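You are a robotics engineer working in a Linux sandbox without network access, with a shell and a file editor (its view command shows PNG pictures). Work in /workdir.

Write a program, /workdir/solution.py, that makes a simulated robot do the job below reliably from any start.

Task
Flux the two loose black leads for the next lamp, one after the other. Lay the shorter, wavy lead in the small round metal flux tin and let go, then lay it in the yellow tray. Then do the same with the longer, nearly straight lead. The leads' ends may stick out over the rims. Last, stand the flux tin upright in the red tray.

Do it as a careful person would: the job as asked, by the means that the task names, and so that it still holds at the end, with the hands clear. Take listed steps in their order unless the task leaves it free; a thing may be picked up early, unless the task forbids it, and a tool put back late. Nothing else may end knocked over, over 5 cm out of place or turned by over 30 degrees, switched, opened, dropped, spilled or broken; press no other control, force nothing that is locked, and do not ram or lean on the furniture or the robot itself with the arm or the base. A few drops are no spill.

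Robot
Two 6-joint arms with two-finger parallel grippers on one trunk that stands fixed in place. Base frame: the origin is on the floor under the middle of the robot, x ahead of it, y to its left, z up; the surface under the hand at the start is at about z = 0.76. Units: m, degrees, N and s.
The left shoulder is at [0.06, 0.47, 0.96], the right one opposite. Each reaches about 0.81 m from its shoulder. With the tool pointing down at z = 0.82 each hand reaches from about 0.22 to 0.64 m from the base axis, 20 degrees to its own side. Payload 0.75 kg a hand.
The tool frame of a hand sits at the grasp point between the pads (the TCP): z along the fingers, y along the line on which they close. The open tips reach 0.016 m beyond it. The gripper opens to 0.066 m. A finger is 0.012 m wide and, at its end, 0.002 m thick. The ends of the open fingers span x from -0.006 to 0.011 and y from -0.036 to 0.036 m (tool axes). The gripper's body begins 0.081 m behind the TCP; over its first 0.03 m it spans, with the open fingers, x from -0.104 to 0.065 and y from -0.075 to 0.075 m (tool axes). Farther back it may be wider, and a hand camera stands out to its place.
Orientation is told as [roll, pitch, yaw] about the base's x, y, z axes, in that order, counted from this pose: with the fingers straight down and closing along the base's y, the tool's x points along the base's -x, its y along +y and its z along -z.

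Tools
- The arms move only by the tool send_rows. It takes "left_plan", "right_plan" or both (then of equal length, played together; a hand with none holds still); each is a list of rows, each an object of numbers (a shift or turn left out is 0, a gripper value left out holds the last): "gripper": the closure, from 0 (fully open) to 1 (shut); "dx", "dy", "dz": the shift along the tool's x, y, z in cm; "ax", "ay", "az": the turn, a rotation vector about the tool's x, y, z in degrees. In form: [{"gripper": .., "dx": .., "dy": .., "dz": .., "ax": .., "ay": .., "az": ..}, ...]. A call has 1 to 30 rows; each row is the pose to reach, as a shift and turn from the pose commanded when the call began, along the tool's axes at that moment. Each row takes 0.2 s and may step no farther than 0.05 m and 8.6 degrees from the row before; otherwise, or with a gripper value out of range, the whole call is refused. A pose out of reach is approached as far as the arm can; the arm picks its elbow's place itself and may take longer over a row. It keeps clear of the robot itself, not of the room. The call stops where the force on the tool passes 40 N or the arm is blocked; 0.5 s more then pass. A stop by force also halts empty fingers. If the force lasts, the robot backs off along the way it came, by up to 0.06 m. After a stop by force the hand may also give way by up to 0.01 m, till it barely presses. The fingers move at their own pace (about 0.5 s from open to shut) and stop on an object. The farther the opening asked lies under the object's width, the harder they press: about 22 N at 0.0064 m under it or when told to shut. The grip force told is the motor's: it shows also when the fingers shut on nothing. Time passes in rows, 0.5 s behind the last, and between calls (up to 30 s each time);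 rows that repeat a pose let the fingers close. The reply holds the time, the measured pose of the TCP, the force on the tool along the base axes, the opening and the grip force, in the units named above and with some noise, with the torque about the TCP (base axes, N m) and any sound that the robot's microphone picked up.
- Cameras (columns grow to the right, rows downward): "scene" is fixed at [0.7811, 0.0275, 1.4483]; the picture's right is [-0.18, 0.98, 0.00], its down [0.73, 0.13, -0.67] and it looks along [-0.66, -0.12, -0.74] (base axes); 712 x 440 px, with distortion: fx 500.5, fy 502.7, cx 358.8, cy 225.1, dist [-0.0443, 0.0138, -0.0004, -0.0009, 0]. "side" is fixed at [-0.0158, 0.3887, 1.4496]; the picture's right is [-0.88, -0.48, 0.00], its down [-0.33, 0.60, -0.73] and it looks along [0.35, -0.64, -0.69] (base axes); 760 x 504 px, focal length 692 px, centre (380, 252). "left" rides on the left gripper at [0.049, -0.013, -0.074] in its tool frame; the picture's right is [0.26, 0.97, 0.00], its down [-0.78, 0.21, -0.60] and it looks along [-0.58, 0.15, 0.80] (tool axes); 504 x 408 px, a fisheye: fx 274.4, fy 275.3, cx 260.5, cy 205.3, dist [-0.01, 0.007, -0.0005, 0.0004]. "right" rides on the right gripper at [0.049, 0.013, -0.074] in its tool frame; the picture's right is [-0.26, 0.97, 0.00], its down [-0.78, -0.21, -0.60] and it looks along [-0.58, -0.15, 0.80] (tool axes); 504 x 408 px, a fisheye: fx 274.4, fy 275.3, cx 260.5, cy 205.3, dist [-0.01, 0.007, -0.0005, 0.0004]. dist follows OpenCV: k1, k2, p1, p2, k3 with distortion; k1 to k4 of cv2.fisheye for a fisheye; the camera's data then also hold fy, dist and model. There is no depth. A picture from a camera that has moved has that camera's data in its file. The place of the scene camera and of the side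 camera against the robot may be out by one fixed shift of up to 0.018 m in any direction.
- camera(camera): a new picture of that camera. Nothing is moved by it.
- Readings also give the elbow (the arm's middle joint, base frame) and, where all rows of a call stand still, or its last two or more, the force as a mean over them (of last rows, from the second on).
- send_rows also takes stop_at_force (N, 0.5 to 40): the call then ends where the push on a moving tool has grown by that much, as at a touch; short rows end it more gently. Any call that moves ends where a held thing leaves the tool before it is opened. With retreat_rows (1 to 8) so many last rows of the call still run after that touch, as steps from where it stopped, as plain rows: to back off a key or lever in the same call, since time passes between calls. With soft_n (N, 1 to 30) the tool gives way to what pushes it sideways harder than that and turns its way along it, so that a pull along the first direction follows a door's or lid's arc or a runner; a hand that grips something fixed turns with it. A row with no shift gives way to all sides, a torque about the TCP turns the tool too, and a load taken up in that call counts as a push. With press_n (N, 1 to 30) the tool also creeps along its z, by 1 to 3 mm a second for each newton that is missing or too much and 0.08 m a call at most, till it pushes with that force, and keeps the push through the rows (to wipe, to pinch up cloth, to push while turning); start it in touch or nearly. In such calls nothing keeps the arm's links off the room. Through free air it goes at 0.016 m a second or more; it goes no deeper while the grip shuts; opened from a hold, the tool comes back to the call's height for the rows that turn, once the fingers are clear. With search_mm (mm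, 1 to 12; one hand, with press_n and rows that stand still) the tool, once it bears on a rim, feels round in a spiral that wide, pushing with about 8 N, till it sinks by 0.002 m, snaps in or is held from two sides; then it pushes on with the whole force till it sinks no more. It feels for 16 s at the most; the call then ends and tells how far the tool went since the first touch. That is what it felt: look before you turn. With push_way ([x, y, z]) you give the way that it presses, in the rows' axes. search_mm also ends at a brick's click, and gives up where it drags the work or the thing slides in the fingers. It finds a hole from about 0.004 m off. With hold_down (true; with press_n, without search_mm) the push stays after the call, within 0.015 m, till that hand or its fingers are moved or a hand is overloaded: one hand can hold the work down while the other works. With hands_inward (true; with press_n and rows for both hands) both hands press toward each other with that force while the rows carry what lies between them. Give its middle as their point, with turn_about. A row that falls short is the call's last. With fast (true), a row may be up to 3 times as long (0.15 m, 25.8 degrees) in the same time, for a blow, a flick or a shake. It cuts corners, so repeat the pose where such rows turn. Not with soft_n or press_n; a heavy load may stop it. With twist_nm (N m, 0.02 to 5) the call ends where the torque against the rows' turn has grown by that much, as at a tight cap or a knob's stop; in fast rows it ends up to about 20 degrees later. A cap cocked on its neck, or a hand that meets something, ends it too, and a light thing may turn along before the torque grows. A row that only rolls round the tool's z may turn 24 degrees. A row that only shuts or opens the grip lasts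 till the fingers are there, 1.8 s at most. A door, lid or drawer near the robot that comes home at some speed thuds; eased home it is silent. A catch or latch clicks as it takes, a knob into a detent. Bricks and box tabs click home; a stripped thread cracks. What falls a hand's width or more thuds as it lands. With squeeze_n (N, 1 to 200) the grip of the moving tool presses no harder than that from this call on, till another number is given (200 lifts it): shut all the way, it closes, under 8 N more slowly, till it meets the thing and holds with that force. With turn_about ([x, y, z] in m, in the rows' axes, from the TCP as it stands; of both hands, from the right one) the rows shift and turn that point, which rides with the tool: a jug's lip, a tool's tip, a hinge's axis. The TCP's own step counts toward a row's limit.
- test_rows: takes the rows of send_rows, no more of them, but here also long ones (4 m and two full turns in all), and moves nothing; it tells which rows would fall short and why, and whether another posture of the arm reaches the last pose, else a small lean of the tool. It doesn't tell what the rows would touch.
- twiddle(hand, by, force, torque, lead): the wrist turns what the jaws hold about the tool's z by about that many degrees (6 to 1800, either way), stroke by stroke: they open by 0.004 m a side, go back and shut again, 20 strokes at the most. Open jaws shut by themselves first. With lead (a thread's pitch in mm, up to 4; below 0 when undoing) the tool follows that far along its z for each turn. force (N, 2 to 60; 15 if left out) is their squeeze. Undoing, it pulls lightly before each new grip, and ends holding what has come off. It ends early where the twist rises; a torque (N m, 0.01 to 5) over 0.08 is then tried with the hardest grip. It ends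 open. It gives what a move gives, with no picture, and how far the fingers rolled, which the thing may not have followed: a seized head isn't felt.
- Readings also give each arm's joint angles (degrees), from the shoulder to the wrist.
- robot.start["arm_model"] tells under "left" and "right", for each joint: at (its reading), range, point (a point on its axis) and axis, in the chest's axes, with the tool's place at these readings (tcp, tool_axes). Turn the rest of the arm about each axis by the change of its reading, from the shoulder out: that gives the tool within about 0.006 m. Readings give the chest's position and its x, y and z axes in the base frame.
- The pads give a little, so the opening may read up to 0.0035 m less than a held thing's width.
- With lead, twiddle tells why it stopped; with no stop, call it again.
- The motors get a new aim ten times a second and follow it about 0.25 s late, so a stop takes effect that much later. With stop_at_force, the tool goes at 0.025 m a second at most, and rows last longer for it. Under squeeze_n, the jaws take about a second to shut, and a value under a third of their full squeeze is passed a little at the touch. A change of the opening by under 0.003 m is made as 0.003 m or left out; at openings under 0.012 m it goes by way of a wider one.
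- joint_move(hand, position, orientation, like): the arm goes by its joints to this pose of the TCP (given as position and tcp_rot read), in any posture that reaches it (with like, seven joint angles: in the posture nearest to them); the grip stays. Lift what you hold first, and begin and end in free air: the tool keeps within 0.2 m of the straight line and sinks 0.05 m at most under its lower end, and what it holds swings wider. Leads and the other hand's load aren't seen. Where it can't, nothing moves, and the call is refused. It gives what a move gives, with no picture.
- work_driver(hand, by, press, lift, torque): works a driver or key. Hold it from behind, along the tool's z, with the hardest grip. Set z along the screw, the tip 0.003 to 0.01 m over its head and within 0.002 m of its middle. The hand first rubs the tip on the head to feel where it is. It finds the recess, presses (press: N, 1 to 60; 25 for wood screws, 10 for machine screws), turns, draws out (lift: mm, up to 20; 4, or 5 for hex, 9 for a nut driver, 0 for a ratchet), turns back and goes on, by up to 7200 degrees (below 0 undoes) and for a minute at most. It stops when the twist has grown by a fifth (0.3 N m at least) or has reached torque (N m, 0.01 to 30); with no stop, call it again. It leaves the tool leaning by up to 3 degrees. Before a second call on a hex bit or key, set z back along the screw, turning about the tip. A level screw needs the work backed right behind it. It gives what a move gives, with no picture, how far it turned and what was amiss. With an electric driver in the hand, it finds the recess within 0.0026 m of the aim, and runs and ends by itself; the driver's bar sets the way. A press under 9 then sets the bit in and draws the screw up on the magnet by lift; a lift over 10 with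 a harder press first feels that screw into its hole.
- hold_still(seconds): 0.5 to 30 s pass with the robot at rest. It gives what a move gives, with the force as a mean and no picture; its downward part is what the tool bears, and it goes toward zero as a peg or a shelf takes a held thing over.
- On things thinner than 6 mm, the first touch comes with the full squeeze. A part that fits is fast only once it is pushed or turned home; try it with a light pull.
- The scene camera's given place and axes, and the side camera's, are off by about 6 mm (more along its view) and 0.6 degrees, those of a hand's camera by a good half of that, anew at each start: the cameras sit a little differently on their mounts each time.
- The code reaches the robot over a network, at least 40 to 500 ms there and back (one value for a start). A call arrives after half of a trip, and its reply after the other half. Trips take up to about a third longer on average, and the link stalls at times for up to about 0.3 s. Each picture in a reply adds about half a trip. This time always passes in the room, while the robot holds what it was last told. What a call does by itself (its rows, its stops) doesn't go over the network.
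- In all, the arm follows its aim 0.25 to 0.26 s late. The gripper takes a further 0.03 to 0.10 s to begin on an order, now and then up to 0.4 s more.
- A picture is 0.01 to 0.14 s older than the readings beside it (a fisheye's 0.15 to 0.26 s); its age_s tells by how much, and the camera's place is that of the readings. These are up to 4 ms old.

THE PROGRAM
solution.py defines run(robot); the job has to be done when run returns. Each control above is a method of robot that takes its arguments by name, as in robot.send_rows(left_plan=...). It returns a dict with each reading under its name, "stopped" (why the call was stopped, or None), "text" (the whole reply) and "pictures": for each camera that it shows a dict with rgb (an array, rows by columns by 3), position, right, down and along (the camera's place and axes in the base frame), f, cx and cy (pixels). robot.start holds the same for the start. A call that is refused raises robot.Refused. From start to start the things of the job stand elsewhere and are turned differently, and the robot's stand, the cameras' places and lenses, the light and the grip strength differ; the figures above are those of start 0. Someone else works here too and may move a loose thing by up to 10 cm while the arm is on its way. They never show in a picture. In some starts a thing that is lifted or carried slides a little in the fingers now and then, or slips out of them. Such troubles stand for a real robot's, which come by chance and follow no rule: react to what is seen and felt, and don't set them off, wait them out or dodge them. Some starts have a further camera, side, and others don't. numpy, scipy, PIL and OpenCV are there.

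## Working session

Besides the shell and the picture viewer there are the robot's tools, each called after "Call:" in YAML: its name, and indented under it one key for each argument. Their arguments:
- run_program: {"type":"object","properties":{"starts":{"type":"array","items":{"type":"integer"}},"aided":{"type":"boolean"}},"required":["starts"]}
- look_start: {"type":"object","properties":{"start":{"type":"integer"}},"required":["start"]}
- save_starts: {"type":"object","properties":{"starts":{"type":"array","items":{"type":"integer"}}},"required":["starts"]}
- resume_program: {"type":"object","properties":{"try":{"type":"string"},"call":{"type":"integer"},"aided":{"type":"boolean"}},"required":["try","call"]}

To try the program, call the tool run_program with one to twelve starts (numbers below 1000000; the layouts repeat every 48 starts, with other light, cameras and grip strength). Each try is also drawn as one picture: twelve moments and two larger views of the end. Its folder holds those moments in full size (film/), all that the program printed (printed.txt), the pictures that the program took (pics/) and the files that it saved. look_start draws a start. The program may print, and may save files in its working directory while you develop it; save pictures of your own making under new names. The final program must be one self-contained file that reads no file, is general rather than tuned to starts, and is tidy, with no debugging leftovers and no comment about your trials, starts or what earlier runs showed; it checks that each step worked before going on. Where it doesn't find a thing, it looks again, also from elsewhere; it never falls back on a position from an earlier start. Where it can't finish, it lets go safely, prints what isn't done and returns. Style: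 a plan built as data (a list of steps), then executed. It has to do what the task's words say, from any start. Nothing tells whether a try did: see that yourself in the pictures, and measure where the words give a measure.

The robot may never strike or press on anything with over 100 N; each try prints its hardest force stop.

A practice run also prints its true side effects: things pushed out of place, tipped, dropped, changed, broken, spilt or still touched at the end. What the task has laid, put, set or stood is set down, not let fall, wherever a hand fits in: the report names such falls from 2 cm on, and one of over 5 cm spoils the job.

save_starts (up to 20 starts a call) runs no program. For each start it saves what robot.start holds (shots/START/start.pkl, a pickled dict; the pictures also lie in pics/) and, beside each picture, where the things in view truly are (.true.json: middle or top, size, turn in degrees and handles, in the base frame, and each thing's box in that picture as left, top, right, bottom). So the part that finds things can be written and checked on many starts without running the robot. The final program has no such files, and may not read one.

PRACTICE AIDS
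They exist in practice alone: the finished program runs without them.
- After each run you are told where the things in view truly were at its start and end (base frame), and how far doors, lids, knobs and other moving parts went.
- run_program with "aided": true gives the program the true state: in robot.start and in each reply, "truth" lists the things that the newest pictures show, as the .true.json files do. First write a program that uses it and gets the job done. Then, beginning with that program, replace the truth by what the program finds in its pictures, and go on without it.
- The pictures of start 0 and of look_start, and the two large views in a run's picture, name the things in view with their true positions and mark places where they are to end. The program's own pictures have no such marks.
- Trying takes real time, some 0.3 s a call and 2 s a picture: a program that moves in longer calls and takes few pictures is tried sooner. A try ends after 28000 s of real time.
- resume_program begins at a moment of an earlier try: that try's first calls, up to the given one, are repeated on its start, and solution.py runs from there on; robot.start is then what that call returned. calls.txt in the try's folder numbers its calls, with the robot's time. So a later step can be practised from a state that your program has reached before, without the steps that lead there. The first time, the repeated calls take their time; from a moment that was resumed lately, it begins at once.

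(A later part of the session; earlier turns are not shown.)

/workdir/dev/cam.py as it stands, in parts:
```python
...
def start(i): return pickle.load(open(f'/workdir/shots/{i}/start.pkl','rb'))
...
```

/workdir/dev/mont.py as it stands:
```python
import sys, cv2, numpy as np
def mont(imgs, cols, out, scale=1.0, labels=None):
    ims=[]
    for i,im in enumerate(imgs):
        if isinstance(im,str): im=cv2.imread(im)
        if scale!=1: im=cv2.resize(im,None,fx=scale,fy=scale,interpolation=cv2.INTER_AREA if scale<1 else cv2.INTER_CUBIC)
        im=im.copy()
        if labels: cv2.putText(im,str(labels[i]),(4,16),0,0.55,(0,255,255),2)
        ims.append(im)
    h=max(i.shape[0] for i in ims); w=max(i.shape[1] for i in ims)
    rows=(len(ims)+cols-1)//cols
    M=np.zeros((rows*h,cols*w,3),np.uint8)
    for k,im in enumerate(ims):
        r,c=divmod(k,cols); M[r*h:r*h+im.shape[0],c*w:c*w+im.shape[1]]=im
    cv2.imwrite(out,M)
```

View /workdir/dev/m.png

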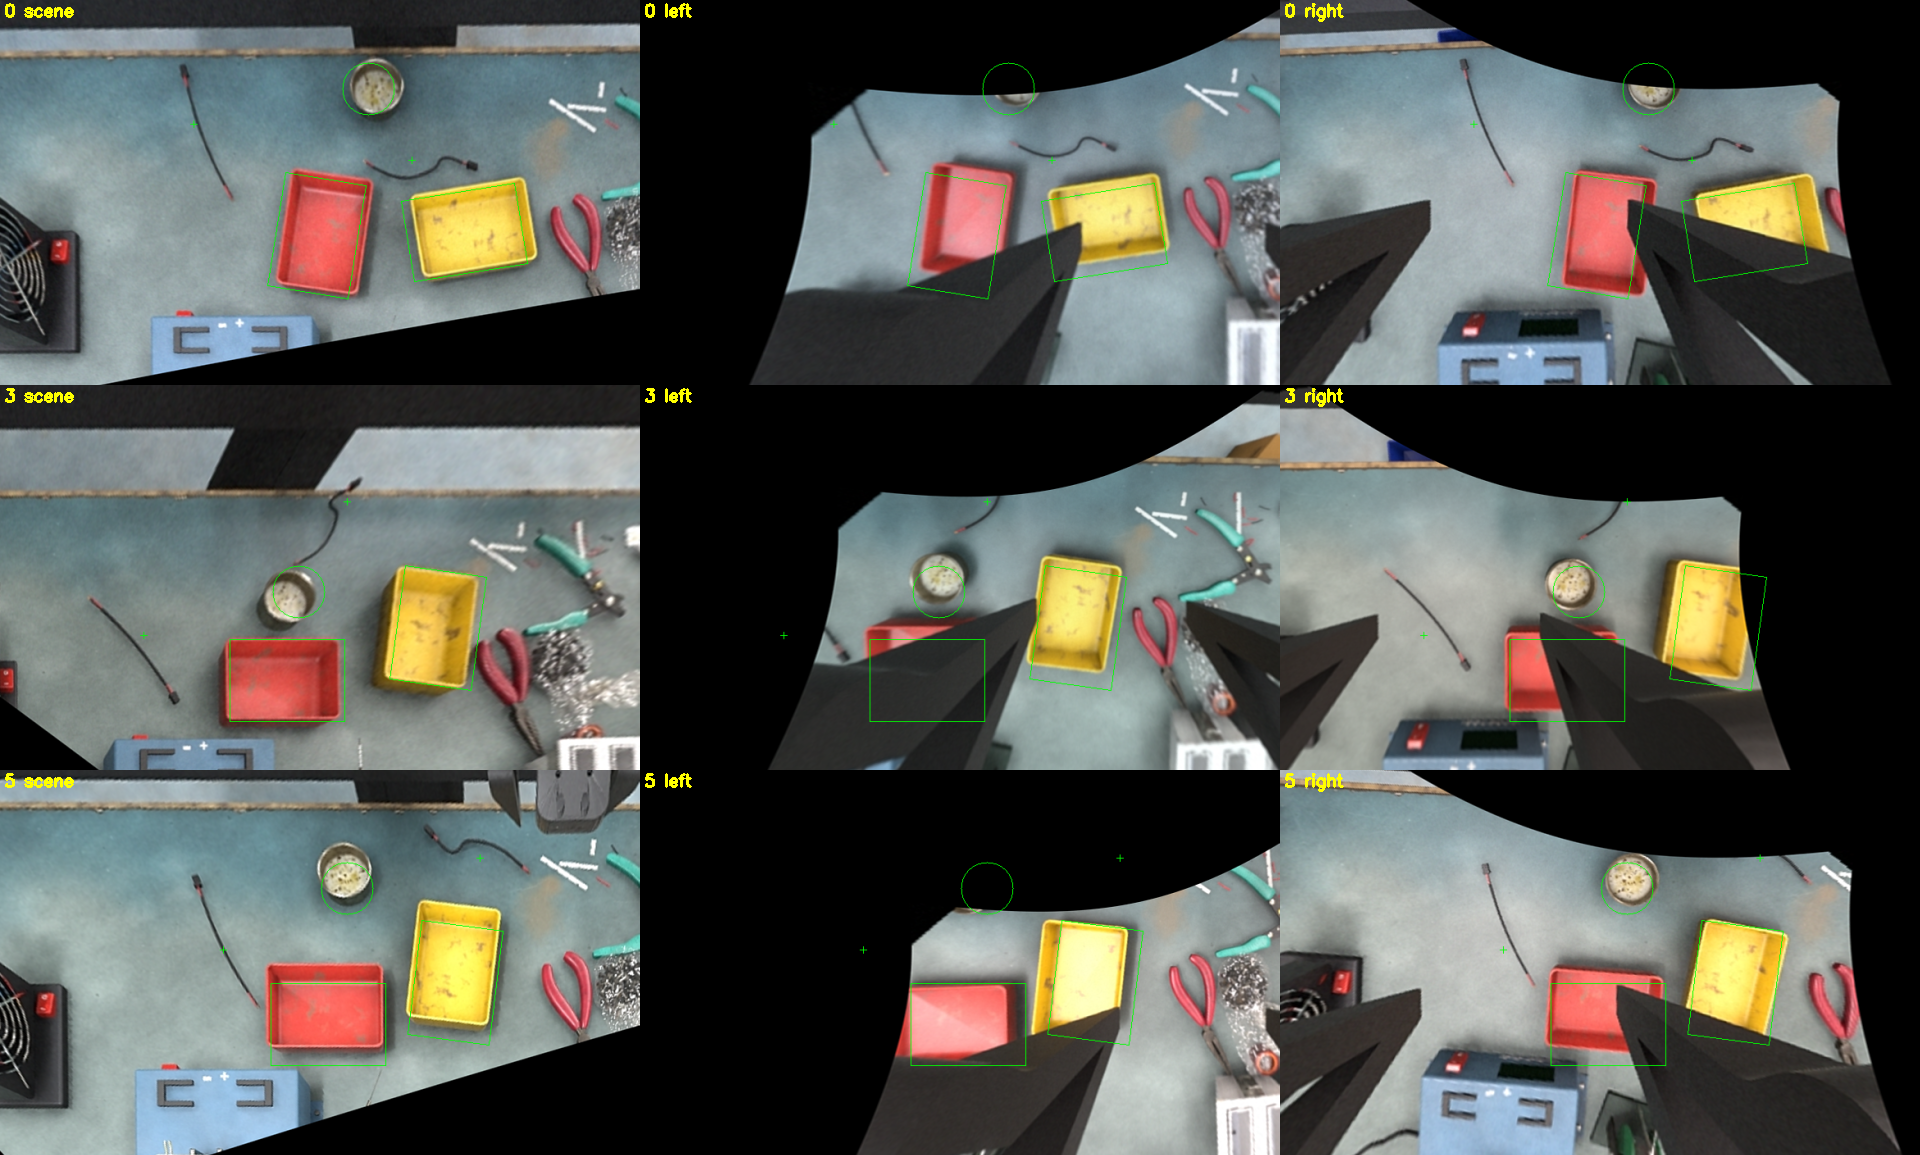

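```bash
cd /workdir; cat > dev/exp.py <<'E'
import numpy as np, time, os, sys
from scipy.spatial.transform import Rotation as Rot
R0=np.diag([-1.,1,-1])
def rot(rpy): return Rot.from_euler('xyz',rpy,degrees=True).as_matrix()@R0
class Arm:
    def __init__(s,robot,side):
        s.r=robot; s.side=side; s.last=robot.start
        s.cp=np.array(robot.start[side+'_position']); s.cR=rot(robot.start[side+'_tcp_rot'])
    @property
    def p(s): return np.array(s.last[s.side+'_position'])
    @property
    def R(s): return rot(s.last[s.side+'_tcp_rot'])
    def show(s,tag):
        d=s.last;k=s.side
        print(tag,'t',d['t'],'cmd',s.cp.round(4),'pos',d[k+'_position'],'rot',d[k+'_tcp_rot'],'F',d[k+'_wrist_force'],'w',d[k+'_width'],d[k+'_grip_force'],d['stopped'] or '',d.get('sound',''))
    def rows(s,p,R,g=None,step=0.03,hold=0):
        d=s.cR.T@(np.array(p)-s.cp); w=Rot.from_matrix(s.cR.T@R).as_rotvec(degrees=True)
        n=int(max(1,np.ceil(np.linalg.norm(d)/step),np.ceil(np.linalg.norm(w)/7)))
        out=[]
        for i in list(range(1,n+1))+[n]*hold:
            f=i/n
            r=dict(zip(['dx','dy','dz','ax','ay','az'],map(float,[*(d*f*100),*(w*f)])))
            if g is not None: r['gripper']=g
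            out.append(r)
        return out
    def go(s,p,R=None,g=None,step=0.03,hold=0,tag='',**kw):
        if R is None: R=s.cR
        s.last=s.r.send_rows(**{s.side+'_plan':s.rows(p,R,g,step,hold)},**kw)
        s.cp=np.array(p,float); s.cR=R
        s.show(tag)
        if s.last['stopped']: s.cp=s.p; s.cR=s.R
        return s.last
    def by(s,d,**kw): return s.go(s.cp+np.array(d),**kw)
    def cam(s,*names):
        for n in names or (s.side,):
            r=s.r.camera(camera=n)
        print('   cam',names,[(t['name'][:8],t['centre'],t['yaw'],t['tilt'],t['foot_top_z'],t['size']) for t in r.get('truth',[]) if t['name'] in('threaded housing wire','connector lead','flux tin')])
E
cat > solution.py <<'E'
import sys; sys.path.insert(0,'/workdir/dev')
from exp import *
def run(robot):
    L=Arm(robot,'left'); Rr=Arm(robot,'right')
    Rr.go([0.3,-0.35,1.03])
    R=rot([0,0,-90])
    L.go([0.347,0.03,0.83],R,g=0.6,tag='above')
    L.go([0.347,0.03,0.79],tag='a'); L.cam()
    L.go([0.347,0.03,0.767],tag='a');  L.cam()
    L.by([0,0,0.006],tag='back')
    L.by([0,0,0],g=1,tag='shut'); L.cam()
    L.go([0.347,0.03,0.84],tag='up'); L.cam('left','scene')
    L.go([0.258,-0.031,0.84],tag='over'); L.cam('left','scene')
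    L.go([0.258,-0.031,0.81],tag='down'); L.cam('left')
    L.go([0.258,-0.031,0.795],tag='down'); L.cam('left','scene')
    L.by([0,0,0],g=0.7,tag='open'); L.cam('left')
    L.by([0,0,0.04],tag='up'); L.cam('left')
    L.go([0.3,0.25,1.0],tag='away'); L.cam('side','scene')
    R=rot([0,0,22])
    Rr.go([0.301,-0.238,0.83],R,g=0.6,tag='above'); Rr.cam()
    Rr.go([0.301,-0.238,0.79],tag='a'); Rr.cam()
    Rr.go([0.301,-0.238,0.767],tag='a'); Rr.cam()
    Rr.by([0,0,0.006],tag='back')
    Rr.by([0,0,0],g=1,tag='shut'); Rr.cam()
    Rr.by([0,0,0.07],tag='up'); Rr.cam('right','side','scene')
E
```

```text
(no output)
```

Call:
run_program:
  starts: [0]
  aided: true

```text
start 0: the program ran to its end; ended at 28 s after 40 calls; force stops 0; side effects: none; picture: runs/004_start0/film.png
truly, at the start (base frame, m): threaded housing wire middle [0.345, 0.022, 0.765], turned 89.0 degrees; flux tin middle [0.258, -0.031, 0.771], turned 142.0 degrees; yellow parts tray middle [0.433, 0.086, 0.774], turned 99.0 degrees; connector lead middle [0.301, -0.244, 0.762], turned 34.0 degrees; red scrap tray middle [0.437, -0.094, 0.774], turned 171.0 degrees; board offcut middle [0.281, 0.213, 0.761], turned -124.0 degrees; board offcut middle [0.272, 0.231, 0.761], turned -96.0 degrees; long-nose pliers middle [0.474, 0.227, 0.766], turned -90.0 degrees; insulation scrap middle [0.292, 0.262, 0.761], turned -122.0 degrees; long-nose pliers handle middle [0.44, 0.235, 0.766], turned to 0.0 degrees (shut 14.0, open 0.0); board offcut middle [0.249, 0.249, 0.761], turned 173.0 degrees; bag of black screws middle [0.424, 0.285, 0.773]; wire stripper middle [0.362, 0.312, 0.764], turned -88.0 degrees; wire stripper handle middle [0.297, 0.311, 0.765], turned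 to -0.0 degrees (shut 38.0, open 0.0); tester switch middle [0.542, -0.26, 0.786], turned to -11.0 degrees (shut -11.0, open 11.0); board offcut middle [0.273, 0.327, 0.761], turned -176.0 degrees
truly, at the end (base frame, m): threaded housing wire middle [0.246, -0.037, 0.786], turned 79.0 degrees; flux tin middle [0.258, -0.031, 0.771], turned 142.0 degrees; yellow parts tray middle [0.519, 0.094, 0.774], turned 99.0 degrees; connector lead middle [0.296, -0.233, 0.762], turned 35.0 degrees; red scrap tray middle [0.437, -0.094, 0.774], turned 171.0 degrees; board offcut middle [0.272, 0.231, 0.761], turned -96.0 degrees; board offcut middle [0.281, 0.213, 0.761], turned -124.0 degrees; wire stripper handle middle [0.297, 0.311, 0.765], turned to -0.0 degrees (shut 38.0, open 0.0); board offcut middle [0.249, 0.249, 0.761], turned 173.0 degrees; fan switch middle [0.454, -0.42, 0.776], turned to -11.0 degrees (shut -11.0, open 11.0); wire stripper middle [0.362, 0.312, 0.764], turned -88.0 degrees; tester switch middle [0.542, -0.26, 0.786], turned to -11.0 degrees (shut -11.0, open 11.0); board offcut middle [0.273, 0.327, 0.761], turned -176.0 degrees; bag of black screws middle [0.424, 0.285, 0.773]; long-nose pliers handle middle [0.44, 0.235, 0.766], turned to 0.0 degrees (shut 14.0, open 0.0); long-nose pliers middle [0.474, 0.227, 0.766], turned -90.0 degrees
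truly, parts that move: long-nose pliers handle turns from 14 (shut) to 0 (open) degrees: 0 at the start, 0 to 0 on the way, 0 at the end; wire stripper handle turns from 38 (shut) to 0 (open) degrees: -0 at the start, -0 to -0 on the way, -0 at the end; tester switch turns from -11 (shut) to 11 (open) degrees: -11 at the start, -11 to -11 on the way, -11 at the end; fan rotor turns from 0 (shut) to 360 (open) degrees: 0.1 at the start, 0.1 to 0.1 on the way, 0.1 at the end; fan switch turns from -11 (shut) to 11 (open) degrees: -11 at the start, -11 to -11 on the way, -11 at the end; solder reel turns from 0 (shut) to 360 (open) degrees: -0 at the start, -0 to -0 on the way, -0 at the end
20.0 cmd [0.3  0.25 1.  ] pos [0.3034, 0.2454, 0.9969] rot [-0.1, 0.0, -89.9] F [10.8, -10.7, 0.9] w 0.0203 0.1  
   cam ('side', 'scene') [('threaded', [0.246, -0.037, 0.786], 79.0, 0, [0.76, 0.812], [0.135, 0.017, 0.053]), ('flux tin', [0.258, -0.031, 0.771], 142.0, 0, [0.76, 0.783], [0.065, 0.065, 0.023]), ('connecto', [0.301, -0.244, 0.762], 34.0, 0, [0.759, 0.765], [0.177, 0.048, 0.007])]
above t 22.4 cmd [ 0.301 -0.238  0.83 ] pos [0.3013, -0.2388, 0.835] rot [0.1, -0.2, 21.4] F [-6.0, -6.8, 3.7] w 0.0261 0.1  
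   cam () [('threaded', [0.246, -0.037, 0.786], 79.0, 0, [0.76, 0.812], [0.135, 0.017, 0.053]), ('flux tin', [0.258, -0.031, 0.771], 142.0, 0, [0.76, 0.783], [0.065, 0.065, 0.023]), ('connecto', [0.301, -0.244, 0.762], 34.0, 0, [0.759, 0.765], [0.177, 0.048, 0.007])]
a t 23.5 cmd [ 0.301 -0.238  0.79 ] pos [0.305, -0.2346, 0.7976] rot [0.5, -0.9, 21.7] F [3.6, 1.7, 6.7] w 0.0261 0.1  
   cam () [('threaded', [0.246, -0.037, 0.786], 79.0, 0, [0.76, 0.812], [0.135, 0.017, 0.053]), ('flux tin', [0.258, -0.031, 0.771], 142.0, 0, [0.76, 0.783], [0.065, 0.065, 0.023]), ('connecto', [0.301, -0.244, 0.762], 34.0, 0, [0.759, 0.765], [0.177, 0.048, 0.007])]
a t 24.4 cmd [ 0.301 -0.238  0.767] pos [0.3051, -0.2339, 0.7793] rot [0.6, -1.1, 21.7] F [-0.8, -2.0, 22.3] w 0.0269 2.7  
   cam () [('threaded', [0.246, -0.037, 0.786], 79.0, 0, [0.76, 0.812], [0.135, 0.017, 0.053]), ('flux tin', [0.258, -0.031, 0.771], 142.0, 0, [0.76, 0.783], [0.065, 0.065, 0.023]), ('connecto', [0.302, -0.244, 0.763], 34.0, 0, [0.759, 0.766], [0.177, 0.048, 0.007])]
back t 25.3 cmd [ 0.301 -0.238  0.773] pos [0.3051, -0.2343, 0.7792] rot [0.5, -1.1, 21.7] F [4.4, 4.3, 1.4] w 0.0261 0.0  
shut t 26.3 cmd [ 0.301 -0.238  0.773] pos [0.3048, -0.2338, 0.7798] rot [0.6, -1.2, 21.7] F [1.7, -1.0, 8.6] w 0.0 17.6  
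   cam () [('threaded', [0.246, -0.037, 0.786], 79.0, 0, [0.76, 0.812], [0.135, 0.017, 0.053]), ('flux tin', [0.258, -0.031, 0.771], 142.0, 0, [0.76, 0.783], [0.065, 0.065, 0.023]), ('connecto', [0.298, -0.233, 0.762], 35.0, 0, [0.759, 0.765], [0.177, 0.048, 0.007])]
up t 27.6 cmd [ 0.301 -0.238  0.843] pos [0.2963, -0.2413, 0.834] rot [-0.3, 1.2, 21.9] F [-1.5, -1.8, -9.6] w 0.0 16.9  
   cam ('right', 'side', 'scene') [('threaded', [0.246, -0.037, 0.786], 79.0, 0, [0.76, 0.812], [0.135, 0.017, 0.053]), ('flux tin', [0.258, -0.031, 0.771], 142.0, 0, [0.76, 0.783], [0.065, 0.065, 0.023]), ('connecto', [0.296, -0.233, 0.762], 35.0, 0, [0.759, 0.765], [0.177, 0.048, 0.007])]
```

```bash
cd /workdir; cut -c1-230 runs/004_start0/printed.txt | head -24; python3 -c "
import sys,glob; sys.path.insert(0,'dev')
from mont import *
fs=sorted(glob.glob('runs/004_start0/pics/*.png'))[4:]
print([f.split('/')[-1] for f in fs])
ims=[]
for f in fs:
    im=cv2.imread(f)
    if 'scene' in f: im=cv2.resize(im[160:364,220:472],None,fx=2,fy=2,interpolation=cv2.INTER_CUBIC)
    if 'side' in f: im=cv2.resize(im[250:454,220:472],None,fx=2,fy=2,interpolation=cv2.INTER_CUBIC)
    ims.append(im)
mont(ims[:20],5,'dev/m.png',0.76,[f.split('/')[-1] for f in fs])
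"
```

```text
 t 2.0 cmd [ 0.3  -0.35  1.03] pos [0.3011, -0.3471, 1.0288] rot [-0.1, 0.8, 0.0] F [13.0, 7.0, 3.4] w 0.0659 0.0  
above t 5.2 cmd [0.347 0.03  0.83 ] pos [0.3493, 0.032, 0.8336] rot [-0.1, 0.2, -89.4] F [-12.5, 19.6, -0.1] w 0.0261 0.0  
a t 6.1 cmd [0.347 0.03  0.79 ] pos [0.3511, 0.0288, 0.7997] rot [0.3, -0.3, -89.6] F [3.4, -4.5, 4.6] w 0.0261 0.0  
   cam () [('threaded', [0.345, 0.022, 0.765], 89.0, 0, [0.759, 0.771], [0.135, 0.017, 0.053]), ('flux tin', [0.258, -0.031, 0.771], 142.0, 0, [0.76, 0.783], [0.065, 0.065, 0.023]), ('connecto', [0.301, -0.244, 0.762], 34.0, 0, [0
a t 7.1 cmd [0.347 0.03  0.767] pos [0.3516, 0.0283, 0.7769] rot [0.2, -0.2, -89.6] F [1.5, 0.3, 9.6] w 0.0261 0.3  
   cam () [('threaded', [0.345, 0.022, 0.765], 89.0, 0, [0.759, 0.771], [0.135, 0.017, 0.053]), ('flux tin', [0.258, -0.031, 0.771], 142.0, 0, [0.76, 0.783], [0.065, 0.065, 0.023]), ('connecto', [0.301, -0.244, 0.762], 34.0, 0, [0
back t 8.0 cmd [0.347 0.03  0.773] pos [0.3516, 0.0283, 0.7769] rot [0.2, -0.2, -89.7] F [5.0, -5.3, 4.8] w 0.0261 0.0  
shut t 8.9 cmd [0.347 0.03  0.773] pos [0.3453, 0.027, 0.7762] rot [-0.1, -0.2, -90.2] F [5.3, -13.7, 6.3] w 0.0031 21.8  
   cam () [('threaded', [0.331, 0.023, 0.769], 76.0, 0, [0.76, 0.777], [0.135, 0.017, 0.053]), ('flux tin', [0.258, -0.031, 0.771], 142.0, 0, [0.76, 0.783], [0.065, 0.065, 0.023]), ('connecto', [0.301, -0.244, 0.762], 34.0, 0, [0.
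up t 10.2 cmd [0.347 0.03  0.84 ] pos [0.3442, 0.0341, 0.8215] rot [-1.0, 1.5, -90.1] F [-1.5, 2.7, -8.5] w 0.0031 22.2  
   cam ('left', 'scene') [('threaded', [0.331, 0.03, 0.808], 77.0, 0, [0.795, 0.82], [0.135, 0.017, 0.053]), ('flux tin', [0.258, -0.031, 0.771], 142.0, 0, [0.76, 0.783], [0.065, 0.065, 0.023]), ('connecto', [0.301, -0.244, 0.762]
over t 11.8 cmd [ 0.258 -0.031  0.84 ] pos [0.2596, -0.0297, 0.8424] rot [0.3, -0.1, -90.0] F [-9.1, 23.5, -0.4] w 0.0031 21.6  
   cam ('left', 'scene') [('threaded', [0.245, -0.035, 0.828], 77.0, 0, [0.813, 0.844], [0.135, 0.017, 0.053]), ('flux tin', [0.258, -0.031, 0.771], 142.0, 0, [0.76, 0.783], [0.065, 0.065, 0.023]), ('connecto', [0.301, -0.244, 0.7
down t 12.9 cmd [ 0.258 -0.031  0.81 ] pos [0.2606, -0.0331, 0.8187] rot [0.5, -0.4, -89.9] F [2.5, -6.3, 5.1] w 0.0031 22.6  
   cam ('left',) [('threaded', [0.246, -0.039, 0.804], 77.0, 0, [0.788, 0.82], [0.135, 0.017, 0.053]), ('flux tin', [0.258, -0.031, 0.771], 142.0, 0, [0.76, 0.783], [0.065, 0.065, 0.023]), ('connecto', [0.301, -0.244, 0.762], 34.0
down t 13.8 cmd [ 0.258 -0.031  0.795] pos [0.2608, -0.0335, 0.8026] rot [0.5, -0.5, -89.9] F [2.2, -6.2, 4.7] w 0.0031 22.1  
   cam ('left', 'scene') [('threaded', [0.246, -0.039, 0.788], 77.0, 0, [0.772, 0.804], [0.135, 0.017, 0.053]), ('flux tin', [0.258, -0.031, 0.771], 142.0, 0, [0.76, 0.783], [0.065, 0.065, 0.023]), ('connecto', [0.301, -0.244, 0.7
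open t 15.8 cmd [ 0.258 -0.031  0.795] pos [0.261, -0.0333, 0.8021] rot [0.6, -0.4, -89.9] F [2.5, -4.4, 1.1] w 0.0203 0.1  
   cam ('left',) [('threaded', [0.246, -0.037, 0.786], 79.0, 0, [0.76, 0.812], [0.135, 0.017, 0.053]), ('flux tin', [0.258, -0.031, 0.771], 142.0, 0, [0.76, 0.783], [0.065, 0.065, 0.023]), ('connecto', [0.301, -0.244, 0.762], 34.0
up t 16.9 cmd [ 0.258 -0.031  0.835] pos [0.2571, -0.0242, 0.8139] rot [-0.5, 2.2, -89.9] F [-1.0, 2.1, -8.5] w 0.0203 0.1  
   cam ('left',) [('threaded', [0.246, -0.037, 0.786], 79.0, 0, [0.76, 0.812], [0.135, 0.017, 0.053]), ('flux tin', [0.258, -0.031, 0.771], 142.0, 0, [0.76, 0.783], [0.065, 0.065, 0.023]), ('connecto', [0.301, -0.244, 0.762], 34.0
away t 20.0 cmd [0.3  0.25 1.  ] pos [0.3034, 0.2454, 0.9969] rot [-0.1, 0.0, -89.9] F [10.8, -10.7, 0.9] w 0.0203 0.1  
   cam ('side', 'scene') [('threaded', [0.246, -0.037, 0.786], 79.0, 0, [0.76, 0.812], [0.135, 0.017, 0.053]), ('flux tin', [0.258, -0.031, 0.771], 142.0, 0, [0.76, 0.783], [0.065, 0.065, 0.023]), ('connecto', [0.301, -0.244, 0.76
above t 22.4 cmd [ 0.301 -0.238  0.83 ] pos [0.3013, -0.2388, 0.835] rot [0.1, -0.2, 21.4] F [-6.0, -6.8, 3.7] w 0.0261 0.1  
['005_left.png', '007_left.png', '010_left.png', '013_left.png', '014_scene.png', '016_left.png', '017_scene.png', '019_left.png', '021_left.png', '022_scene.png', '024_left.png', '026_left.png', '029_side.png', '030_scene.png', '032_right.png', '034_right.png', '036_right.png', '040_right.png', '042_right.png', '043_side.png', '044_scene.png']
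```

View /workdir/dev/m.png

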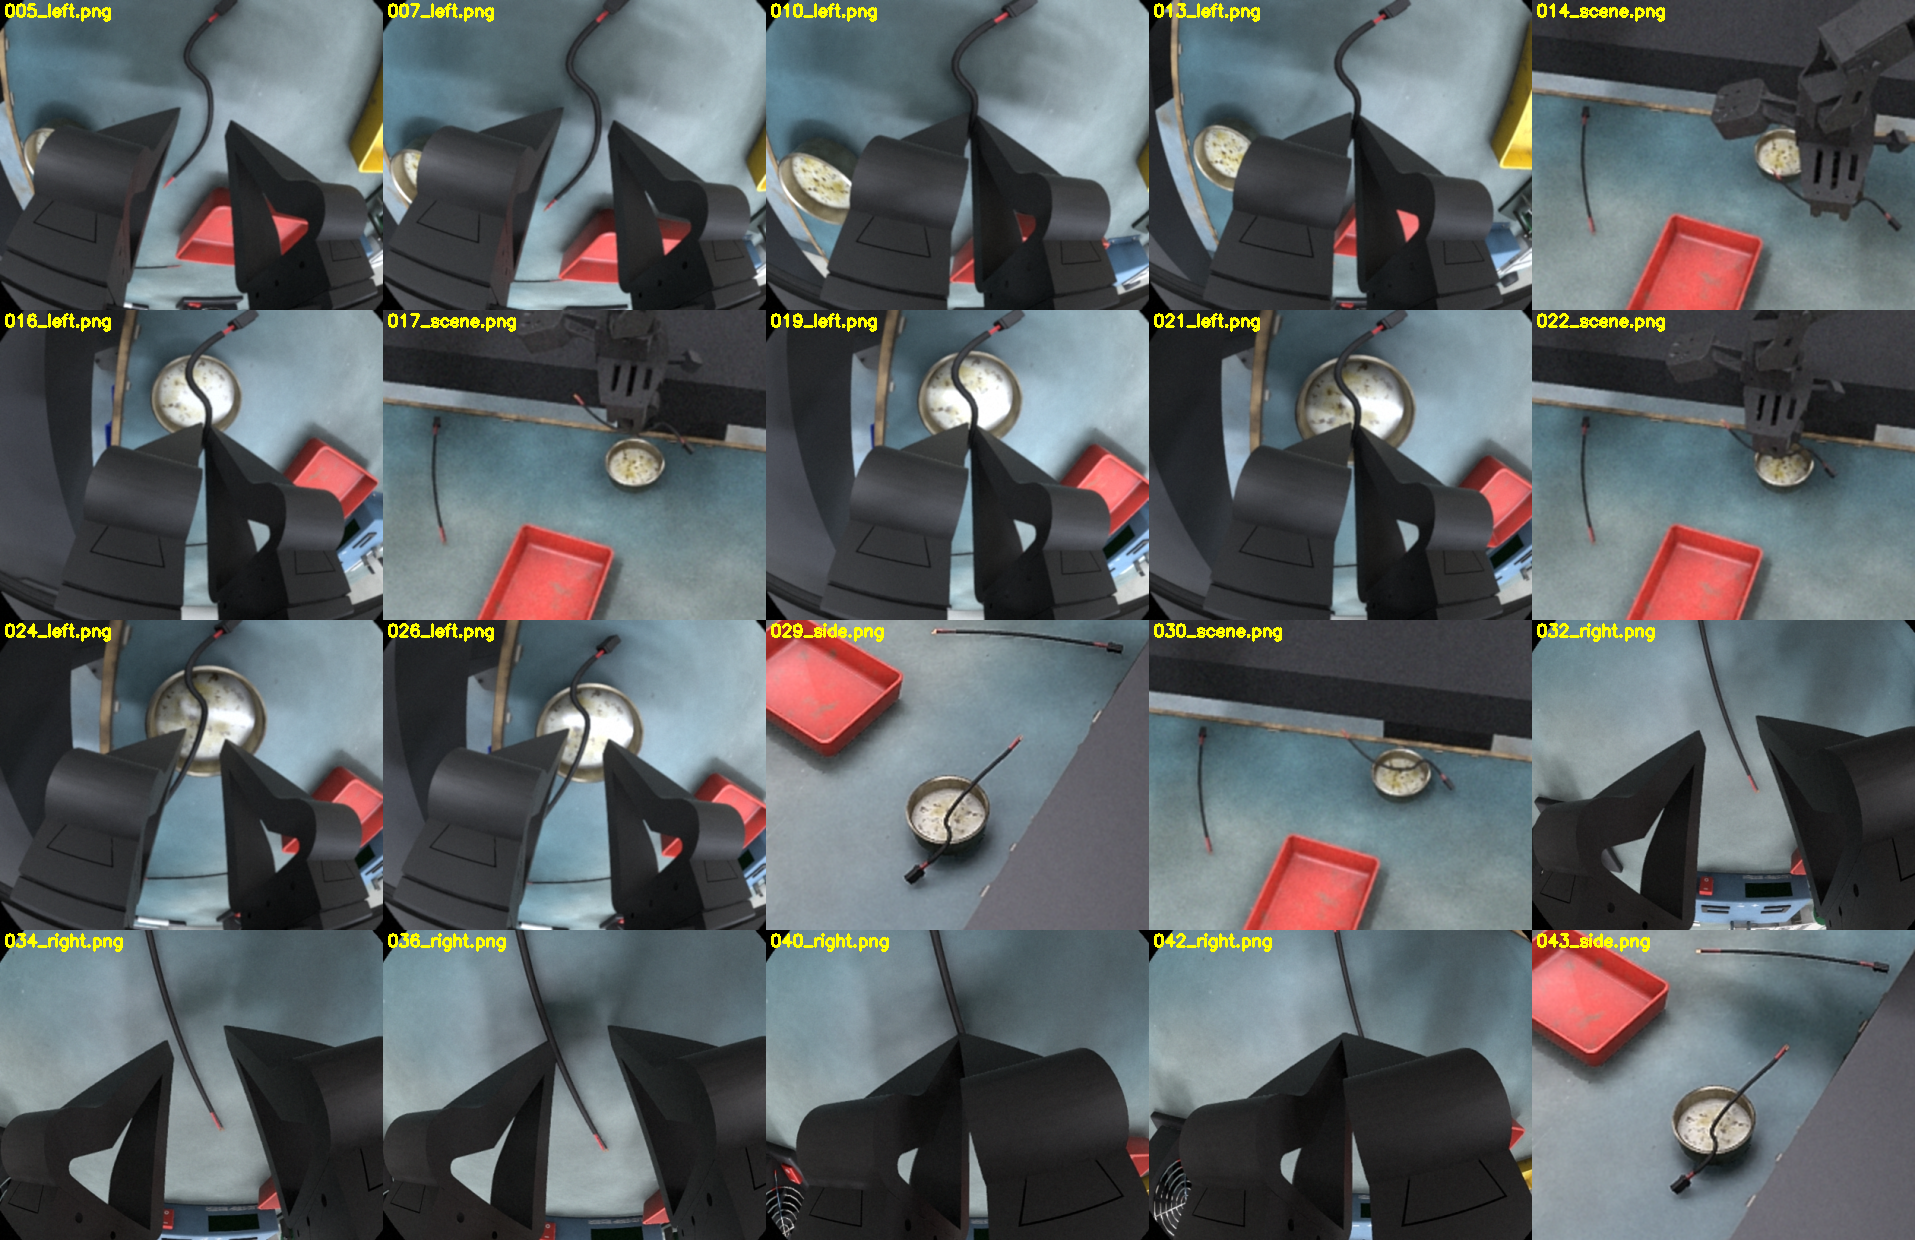

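```bash
cd /workdir; cat > dev/kin.py <<'E'
import numpy as np
from scipy.spatial.transform import Rotation as Rot
R0=np.diag([-1.,1,-1])
def rot(rpy): return Rot.from_euler('xyz',rpy,degrees=True).as_matrix()@R0
def rx(a): c,s=np.cos(a),np.sin(a); return np.array([[1,0,0],[0,c,-s],[0,s,c]])
def ry(a): c,s=np.cos(a),np.sin(a); return np.array([[c,0,s],[0,1,0],[-s,0,c]])
def rz(a): c,s=np.cos(a),np.sin(a); return np.array([[c,-s,0],[s,c,0],[0,0,1]])
L1,L2,L3=0.3059,0.3,0.2
def sh(side): return np.array([0.06,0.47 if side=='left' else -0.47,0.96])
def ik(side,p,R):
    w=p-L3*R[:,2]-sh(side); q1=np.arctan2(w[1],w[0]); r=np.hypot(w[0],w[1]); d=np.linalg.norm(w)
    c=(d*d-L1*L1-L2*L2)/(2*L1*L2)
    if abs(c)>1: return None
    q3=np.arccos(c); q2=np.arctan2(r,w[2])-np.arctan2(L2*np.sin(q3),L1+L2*np.cos(q3))
    M=(rz(q1)@ry(q2+q3)).T@R
    q5=np.arccos(np.clip(M[2,2],-1,1)); q4=np.arctan2(M[1,2],M[0,2]); q6=np.arctan2(M[2,1],-M[2,0])
    return np.array([q1,q2,q3,q4,q5,q6])
def fk(side,q):
    A=rz(q[0])@ry(q[1]); B=A@ry(q[2]); C=B@rz(q[3])@ry(q[4])@rz(q[5])
    return sh(side)+L1*A[:,2]+L2*B[:,2]+L3*C[:,2],C
E
cat > solution.py <<'E'
import sys,pickle; sys.path.insert(0,'/workdir/dev')
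from exp import *
import kin
def run(robot):
    rng=np.random.default_rng(int(robot.start['left_position'][0]*1e4))
    A={'left':Arm(robot,'left'),'right':Arm(robot,'right')}
    log=[]
    for side,sg in (('left',1),('right',-1)):
        a=A[side]; a.show=lambda t:None
        o=A['right' if sg>0 else 'left']; o.show=lambda t:None
        o.go([o.cp[0],o.cp[1],1.03]); o.go([0.3,-0.35*sg,1.03],rot([0,0,0]))
        def rec(tag):
            d=a.last; log.append(dict(side=side,tag=tag,cp=a.cp.copy(),cR=a.cR.copy(),p=a.p,R=a.R,F=d[side+'_wrist_force'],J=d[side+'_joint angles'],t=d['t'],stop=d['stopped']))
        for base,yaw in (([0.3,0.2*sg,0.88],-30),([0.33,0.0,0.88],-60),([0.42,0.03*sg,0.89],-30)):
            base=np.array(base); R=rot([0,0,yaw*sg])
            a.go(base,R); rec('base')
            for dz in (-0.03,0.0,0.03,0.0):
                a.go(base+[0,0,dz]); rec('z')
                if dz: a.last=robot.hold_still(seconds=1.0); rec('still')
            for k in range(8):
                a.by([0,0,0.004]); rec('up')
            for k in range(8):
                a.by([0,0,-0.004]); rec('down')
            for k in range(14):
                a.go(base+rng.uniform(-1,1,3)*[0.02,0.02,0.03],R@Rot.from_rotvec(rng.uniform(-1,1,3)*[3,3,10],degrees=True).as_matrix(),hold=int(k%2)); rec('rand')
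    pickle.dump(log,open('log.pkl','wb'))
E
```

```text
(no output)
```

Call:
run_program:
  starts: [0,5,9]

```text
start 0: the program ran to its end; ended at 227 s after 226 calls; force stops 0; side effects: none; picture: runs/005_start0/film.png
truly, at the start (base frame, m): threaded housing wire middle [0.345, 0.022, 0.765], turned 89.0 degrees; flux tin middle [0.258, -0.031, 0.771], turned 142.0 degrees; yellow parts tray middle [0.433, 0.086, 0.774], turned 99.0 degrees; connector lead middle [0.301, -0.244, 0.762], turned 34.0 degrees; red scrap tray middle [0.437, -0.094, 0.774], turned 171.0 degrees; board offcut middle [0.281, 0.213, 0.761], turned -124.0 degrees; board offcut middle [0.272, 0.231, 0.761], turned -96.0 degrees; long-nose pliers middle [0.474, 0.227, 0.766], turned -90.0 degrees; insulation scrap middle [0.292, 0.262, 0.761], turned -122.0 degrees; long-nose pliers handle middle [0.44, 0.235, 0.766], turned to 0.0 degrees (shut 14.0, open 0.0); board offcut middle [0.249, 0.249, 0.761], turned 173.0 degrees; bag of black screws middle [0.424, 0.285, 0.773]; wire stripper middle [0.362, 0.312, 0.764], turned -88.0 degrees; wire stripper handle middle [0.297, 0.311, 0.765], turned to -0.0 degrees (shut 38.0, open 0.0); tester switch middle [0.542, -0.26, 0.786], turned to -11.0 degrees (shut -11.0, open 11.0); board offcut middle [0.273, 0.327, 0.761], turned -176.0 degrees
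truly, at the end (base frame, m): threaded housing wire middle [0.345, 0.022, 0.765], turned 89.0 degrees; flux tin middle [0.258, -0.031, 0.771], turned 142.0 degrees; yellow parts tray middle [0.433, 0.086, 0.774], turned 99.0 degrees; connector lead middle [0.301, -0.244, 0.762], turned 34.0 degrees; red scrap tray middle [0.437, -0.094, 0.774], turned 171.0 degrees; wire stripper handle middle [0.297, 0.311, 0.765], turned to -0.0 degrees (shut 38.0, open 0.0); board offcut middle [0.273, 0.327, 0.761], turned -176.0 degrees; wire stripper middle [0.362, 0.312, 0.764], turned -88.0 degrees; led strip middle [0.262, 0.439, 0.764], turned -88.0 degrees; led strip middle [0.278, 0.452, 0.766], turned -90.0 degrees; led strip middle [0.252, 0.44, 0.763], turned 94.0 degrees; board offcut middle [0.249, 0.249, 0.761], turned 173.0 degrees; led strip middle [0.319, 0.469, 0.765], turned 106.0 degrees; board offcut middle [0.272, 0.231, 0.761], turned -96.0 degrees; bag of black screws middle [0.424, 0.285, 0.773]; led strip middle [0.303, 0.478, 0.763], turned 89.0 degrees
truly, parts that move: long-nose pliers handle turns from 14 (shut) to 0 (open) degrees: 0 at the start, 0 to 0 on the way, 0 at the end; wire stripper handle turns from 38 (shut) to 0 (open) degrees: -0 at the start, -0 to -0 on the way, -0 at the end; tester switch turns from -11 (shut) to 11 (open) degrees: -11 at the start, -11 to -11 on the way, -11 at the end; fan rotor turns from 0 (shut) to 360 (open) degrees: 0.1 at the start, 0.1 to 0.1 on the way, 0.1 at the end; fan switch turns from -11 (shut) to 11 (open) degrees: -11 at the start, -11 to -11 on the way, -11 at the end; solder reel turns from 0 (shut) to 360 (open) degrees: -0 at the start, -0 to -0 on the way, -0 at the end

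start 5: the program ran to its end; ended at 246 s after 226 calls; force stops 0; side effects: none; picture: runs/005_start5/film.png
truly, at the start (base frame, m): threaded housing wire middle [0.257, 0.105, 0.765], turned -110.0 degrees; flux tin middle [0.294, -0.057, 0.771], turned -112.0 degrees; yellow parts tray middle [0.409, 0.075, 0.774], turned -7.0 degrees; connector lead middle [0.369, -0.208, 0.762], turned 39.0 degrees; red scrap tray middle [0.46, -0.08, 0.774], turned -90.0 degrees; long-nose pliers middle [0.474, 0.227, 0.766], turned -90.0 degrees; long-nose pliers handle middle [0.44, 0.235, 0.766], turned to 0.0 degrees (shut 14.0, open 0.0); bag of black screws middle [0.424, 0.285, 0.773]; board offcut middle [0.281, 0.213, 0.761], turned -124.0 degrees; wire stripper middle [0.362, 0.312, 0.764], turned -88.0 degrees; board offcut middle [0.272, 0.231, 0.761], turned -96.0 degrees; insulation scrap middle [0.292, 0.262, 0.761], turned -122.0 degrees; bag of nylon washers middle [0.469, 0.326, 0.777]; board offcut middle [0.249, 0.249, 0.761], turned 173.0 degrees; wire stripper handle middle [0.297, 0.311, 0.765], turned to -0.0 degrees (shut 38.0, open 0.0); insulation scrap middle [0.252, 0.277, 0.761], turned -144.0 degrees
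truly, at the end (base frame, m): threaded housing wire middle [0.257, 0.105, 0.765], turned -110.0 degrees; flux tin middle [0.294, -0.057, 0.771], turned -112.0 degrees; yellow parts tray middle [0.409, 0.075, 0.774], turned -7.0 degrees; connector lead middle [0.369, -0.208, 0.762], turned 39.0 degrees; red scrap tray middle [0.46, -0.08, 0.774], turned -90.0 degrees; solder reel middle [0.63, -0.03, 0.808], turned to -0.0 degrees (shut 0.0, open 360.0); insulation scrap middle [0.278, 0.354, 0.761], turned -70.0 degrees; insulation scrap middle [0.274, 0.347, 0.761], turned -92.0 degrees; wire stripper handle middle [0.297, 0.311, 0.765], turned to -0.0 degrees (shut 38.0, open 0.0); insulation scrap middle [0.259, 0.362, 0.761], turned -107.0 degrees; board offcut middle [0.273, 0.327, 0.761], turned -176.0 degrees; insulation scrap middle [0.266, 0.333, 0.761], turned -170.0 degrees; solder spool holder middle [0.607, -0.024, 0.796], turned -105.0 degrees; insulation scrap middle [0.245, 0.32, 0.761], turned -178.0 degrees; led strip middle [0.262, 0.439, 0.764], turned -88.0 degrees; led strip middle [0.278, 0.452, 0.766], turned -90.0 degrees
truly, parts that move: long-nose pliers handle turns from 14 (shut) to 0 (open) degrees: 0 at the start, 0 to 0 on the way, 0 at the end; wire stripper handle turns from 38 (shut) to 0 (open) degrees: -0 at the start, -0 to -0 on the way, -0 at the end; fan rotor turns from 0 (shut) to 360 (open) degrees: 0.1 at the start, 0.1 to 0.1 on the way, 0.1 at the end; fan switch turns from -11 (shut) to 11 (open) degrees: -11 at the start, -11 to -11 on the way, -11 at the end; solder reel turns from 0 (shut) to 360 (open) degrees: -0 at the start, -0 to -0 on the way, -0 at the end

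start 9: the program ran to its end; ended at 241 s after 226 calls; force stops 0; side effects: none; picture: runs/005_start9/film.png
truly, at the start (base frame, m): threaded housing wire middle [0.263, 0.155, 0.765], turned -152.0 degrees; flux tin middle [0.325, -0.053, 0.771], turned -41.0 degrees; yellow parts tray middle [0.407, 0.089, 0.774], turned -110.0 degrees; connector lead middle [0.366, -0.245, 0.762], turned 59.0 degrees; red scrap tray middle [0.46, -0.08, 0.774], turned -90.0 degrees; board offcut middle [0.281, 0.213, 0.761], turned -124.0 degrees; board offcut middle [0.272, 0.231, 0.761], turned -96.0 degrees; board offcut middle [0.249, 0.249, 0.761], turned 173.0 degrees; tester switch middle [0.542, -0.26, 0.786], turned to -11.0 degrees (shut -11.0, open 11.0); insulation scrap middle [0.292, 0.262, 0.761], turned -122.0 degrees; insulation scrap middle [0.252, 0.277, 0.761], turned -144.0 degrees; long-nose pliers middle [0.474, 0.227, 0.766], turned -90.0 degrees; wire stripper handle middle [0.297, 0.311, 0.765], turned to -0.0 degrees (shut 38.0, open 0.0); long-nose pliers handle middle [0.44, 0.235, 0.766], turned to 0.0 degrees (shut 14.0, open 0.0); wire stripper middle [0.362, 0.312, 0.764], turned -88.0 degrees; bag of black screws middle [0.424, 0.285, 0.773]
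truly, at the end (base frame, m): threaded housing wire middle [0.263, 0.155, 0.765], turned -152.0 degrees; flux tin middle [0.325, -0.053, 0.771], turned -41.0 degrees; yellow parts tray middle [0.407, 0.089, 0.774], turned -110.0 degrees; connector lead middle [0.366, -0.245, 0.762], turned 59.0 degrees; red scrap tray middle [0.46, -0.08, 0.774], turned -90.0 degrees; insulation scrap middle [0.282, 0.338, 0.761], turned -83.0 degrees; wire stripper handle middle [0.297, 0.311, 0.765], turned to -0.0 degrees (shut 38.0, open 0.0); board offcut middle [0.273, 0.327, 0.761], turned -176.0 degrees; wire stripper middle [0.362, 0.312, 0.764], turned -88.0 degrees; insulation scrap middle [0.252, 0.277, 0.761], turned -144.0 degrees; led strip middle [0.262, 0.439, 0.764], turned -88.0 degrees; insulation scrap middle [0.292, 0.262, 0.761], turned -122.0 degrees; led strip middle [0.278, 0.452, 0.766], turned -90.0 degrees; led strip middle [0.252, 0.44, 0.763], turned 94.0 degrees; led strip middle [0.319, 0.469, 0.765], turned 106.0 degrees; board offcut middle [0.249, 0.249, 0.761], turned 173.0 degrees
truly, parts that move: tester switch turns from -11 (shut) to 11 (open) degrees: -11 at the start, -11 to -11 on the way, -11 at the end; wire stripper handle turns from 38 (shut) to 0 (open) degrees: -0 at the start, -0 to -0 on the way, -0 at the end; long-nose pliers handle turns from 14 (shut) to 0 (open) degrees: 0 at the start, 0 to 0 on the way, 0 at the end; fan rotor turns from 0 (shut) to 360 (open) degrees: 0.1 at the start, 0.1 to 0.1 on the way, 0.1 at the end; fan switch turns from -11 (shut) to 11 (open) degrees: -11 at the start, -11 to -11 on the way, -11 at the end; solder reel turns from 0 (shut) to 360 (open) degrees: -0 at the start, -0 to -0 on the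 way, -0 at the end
```

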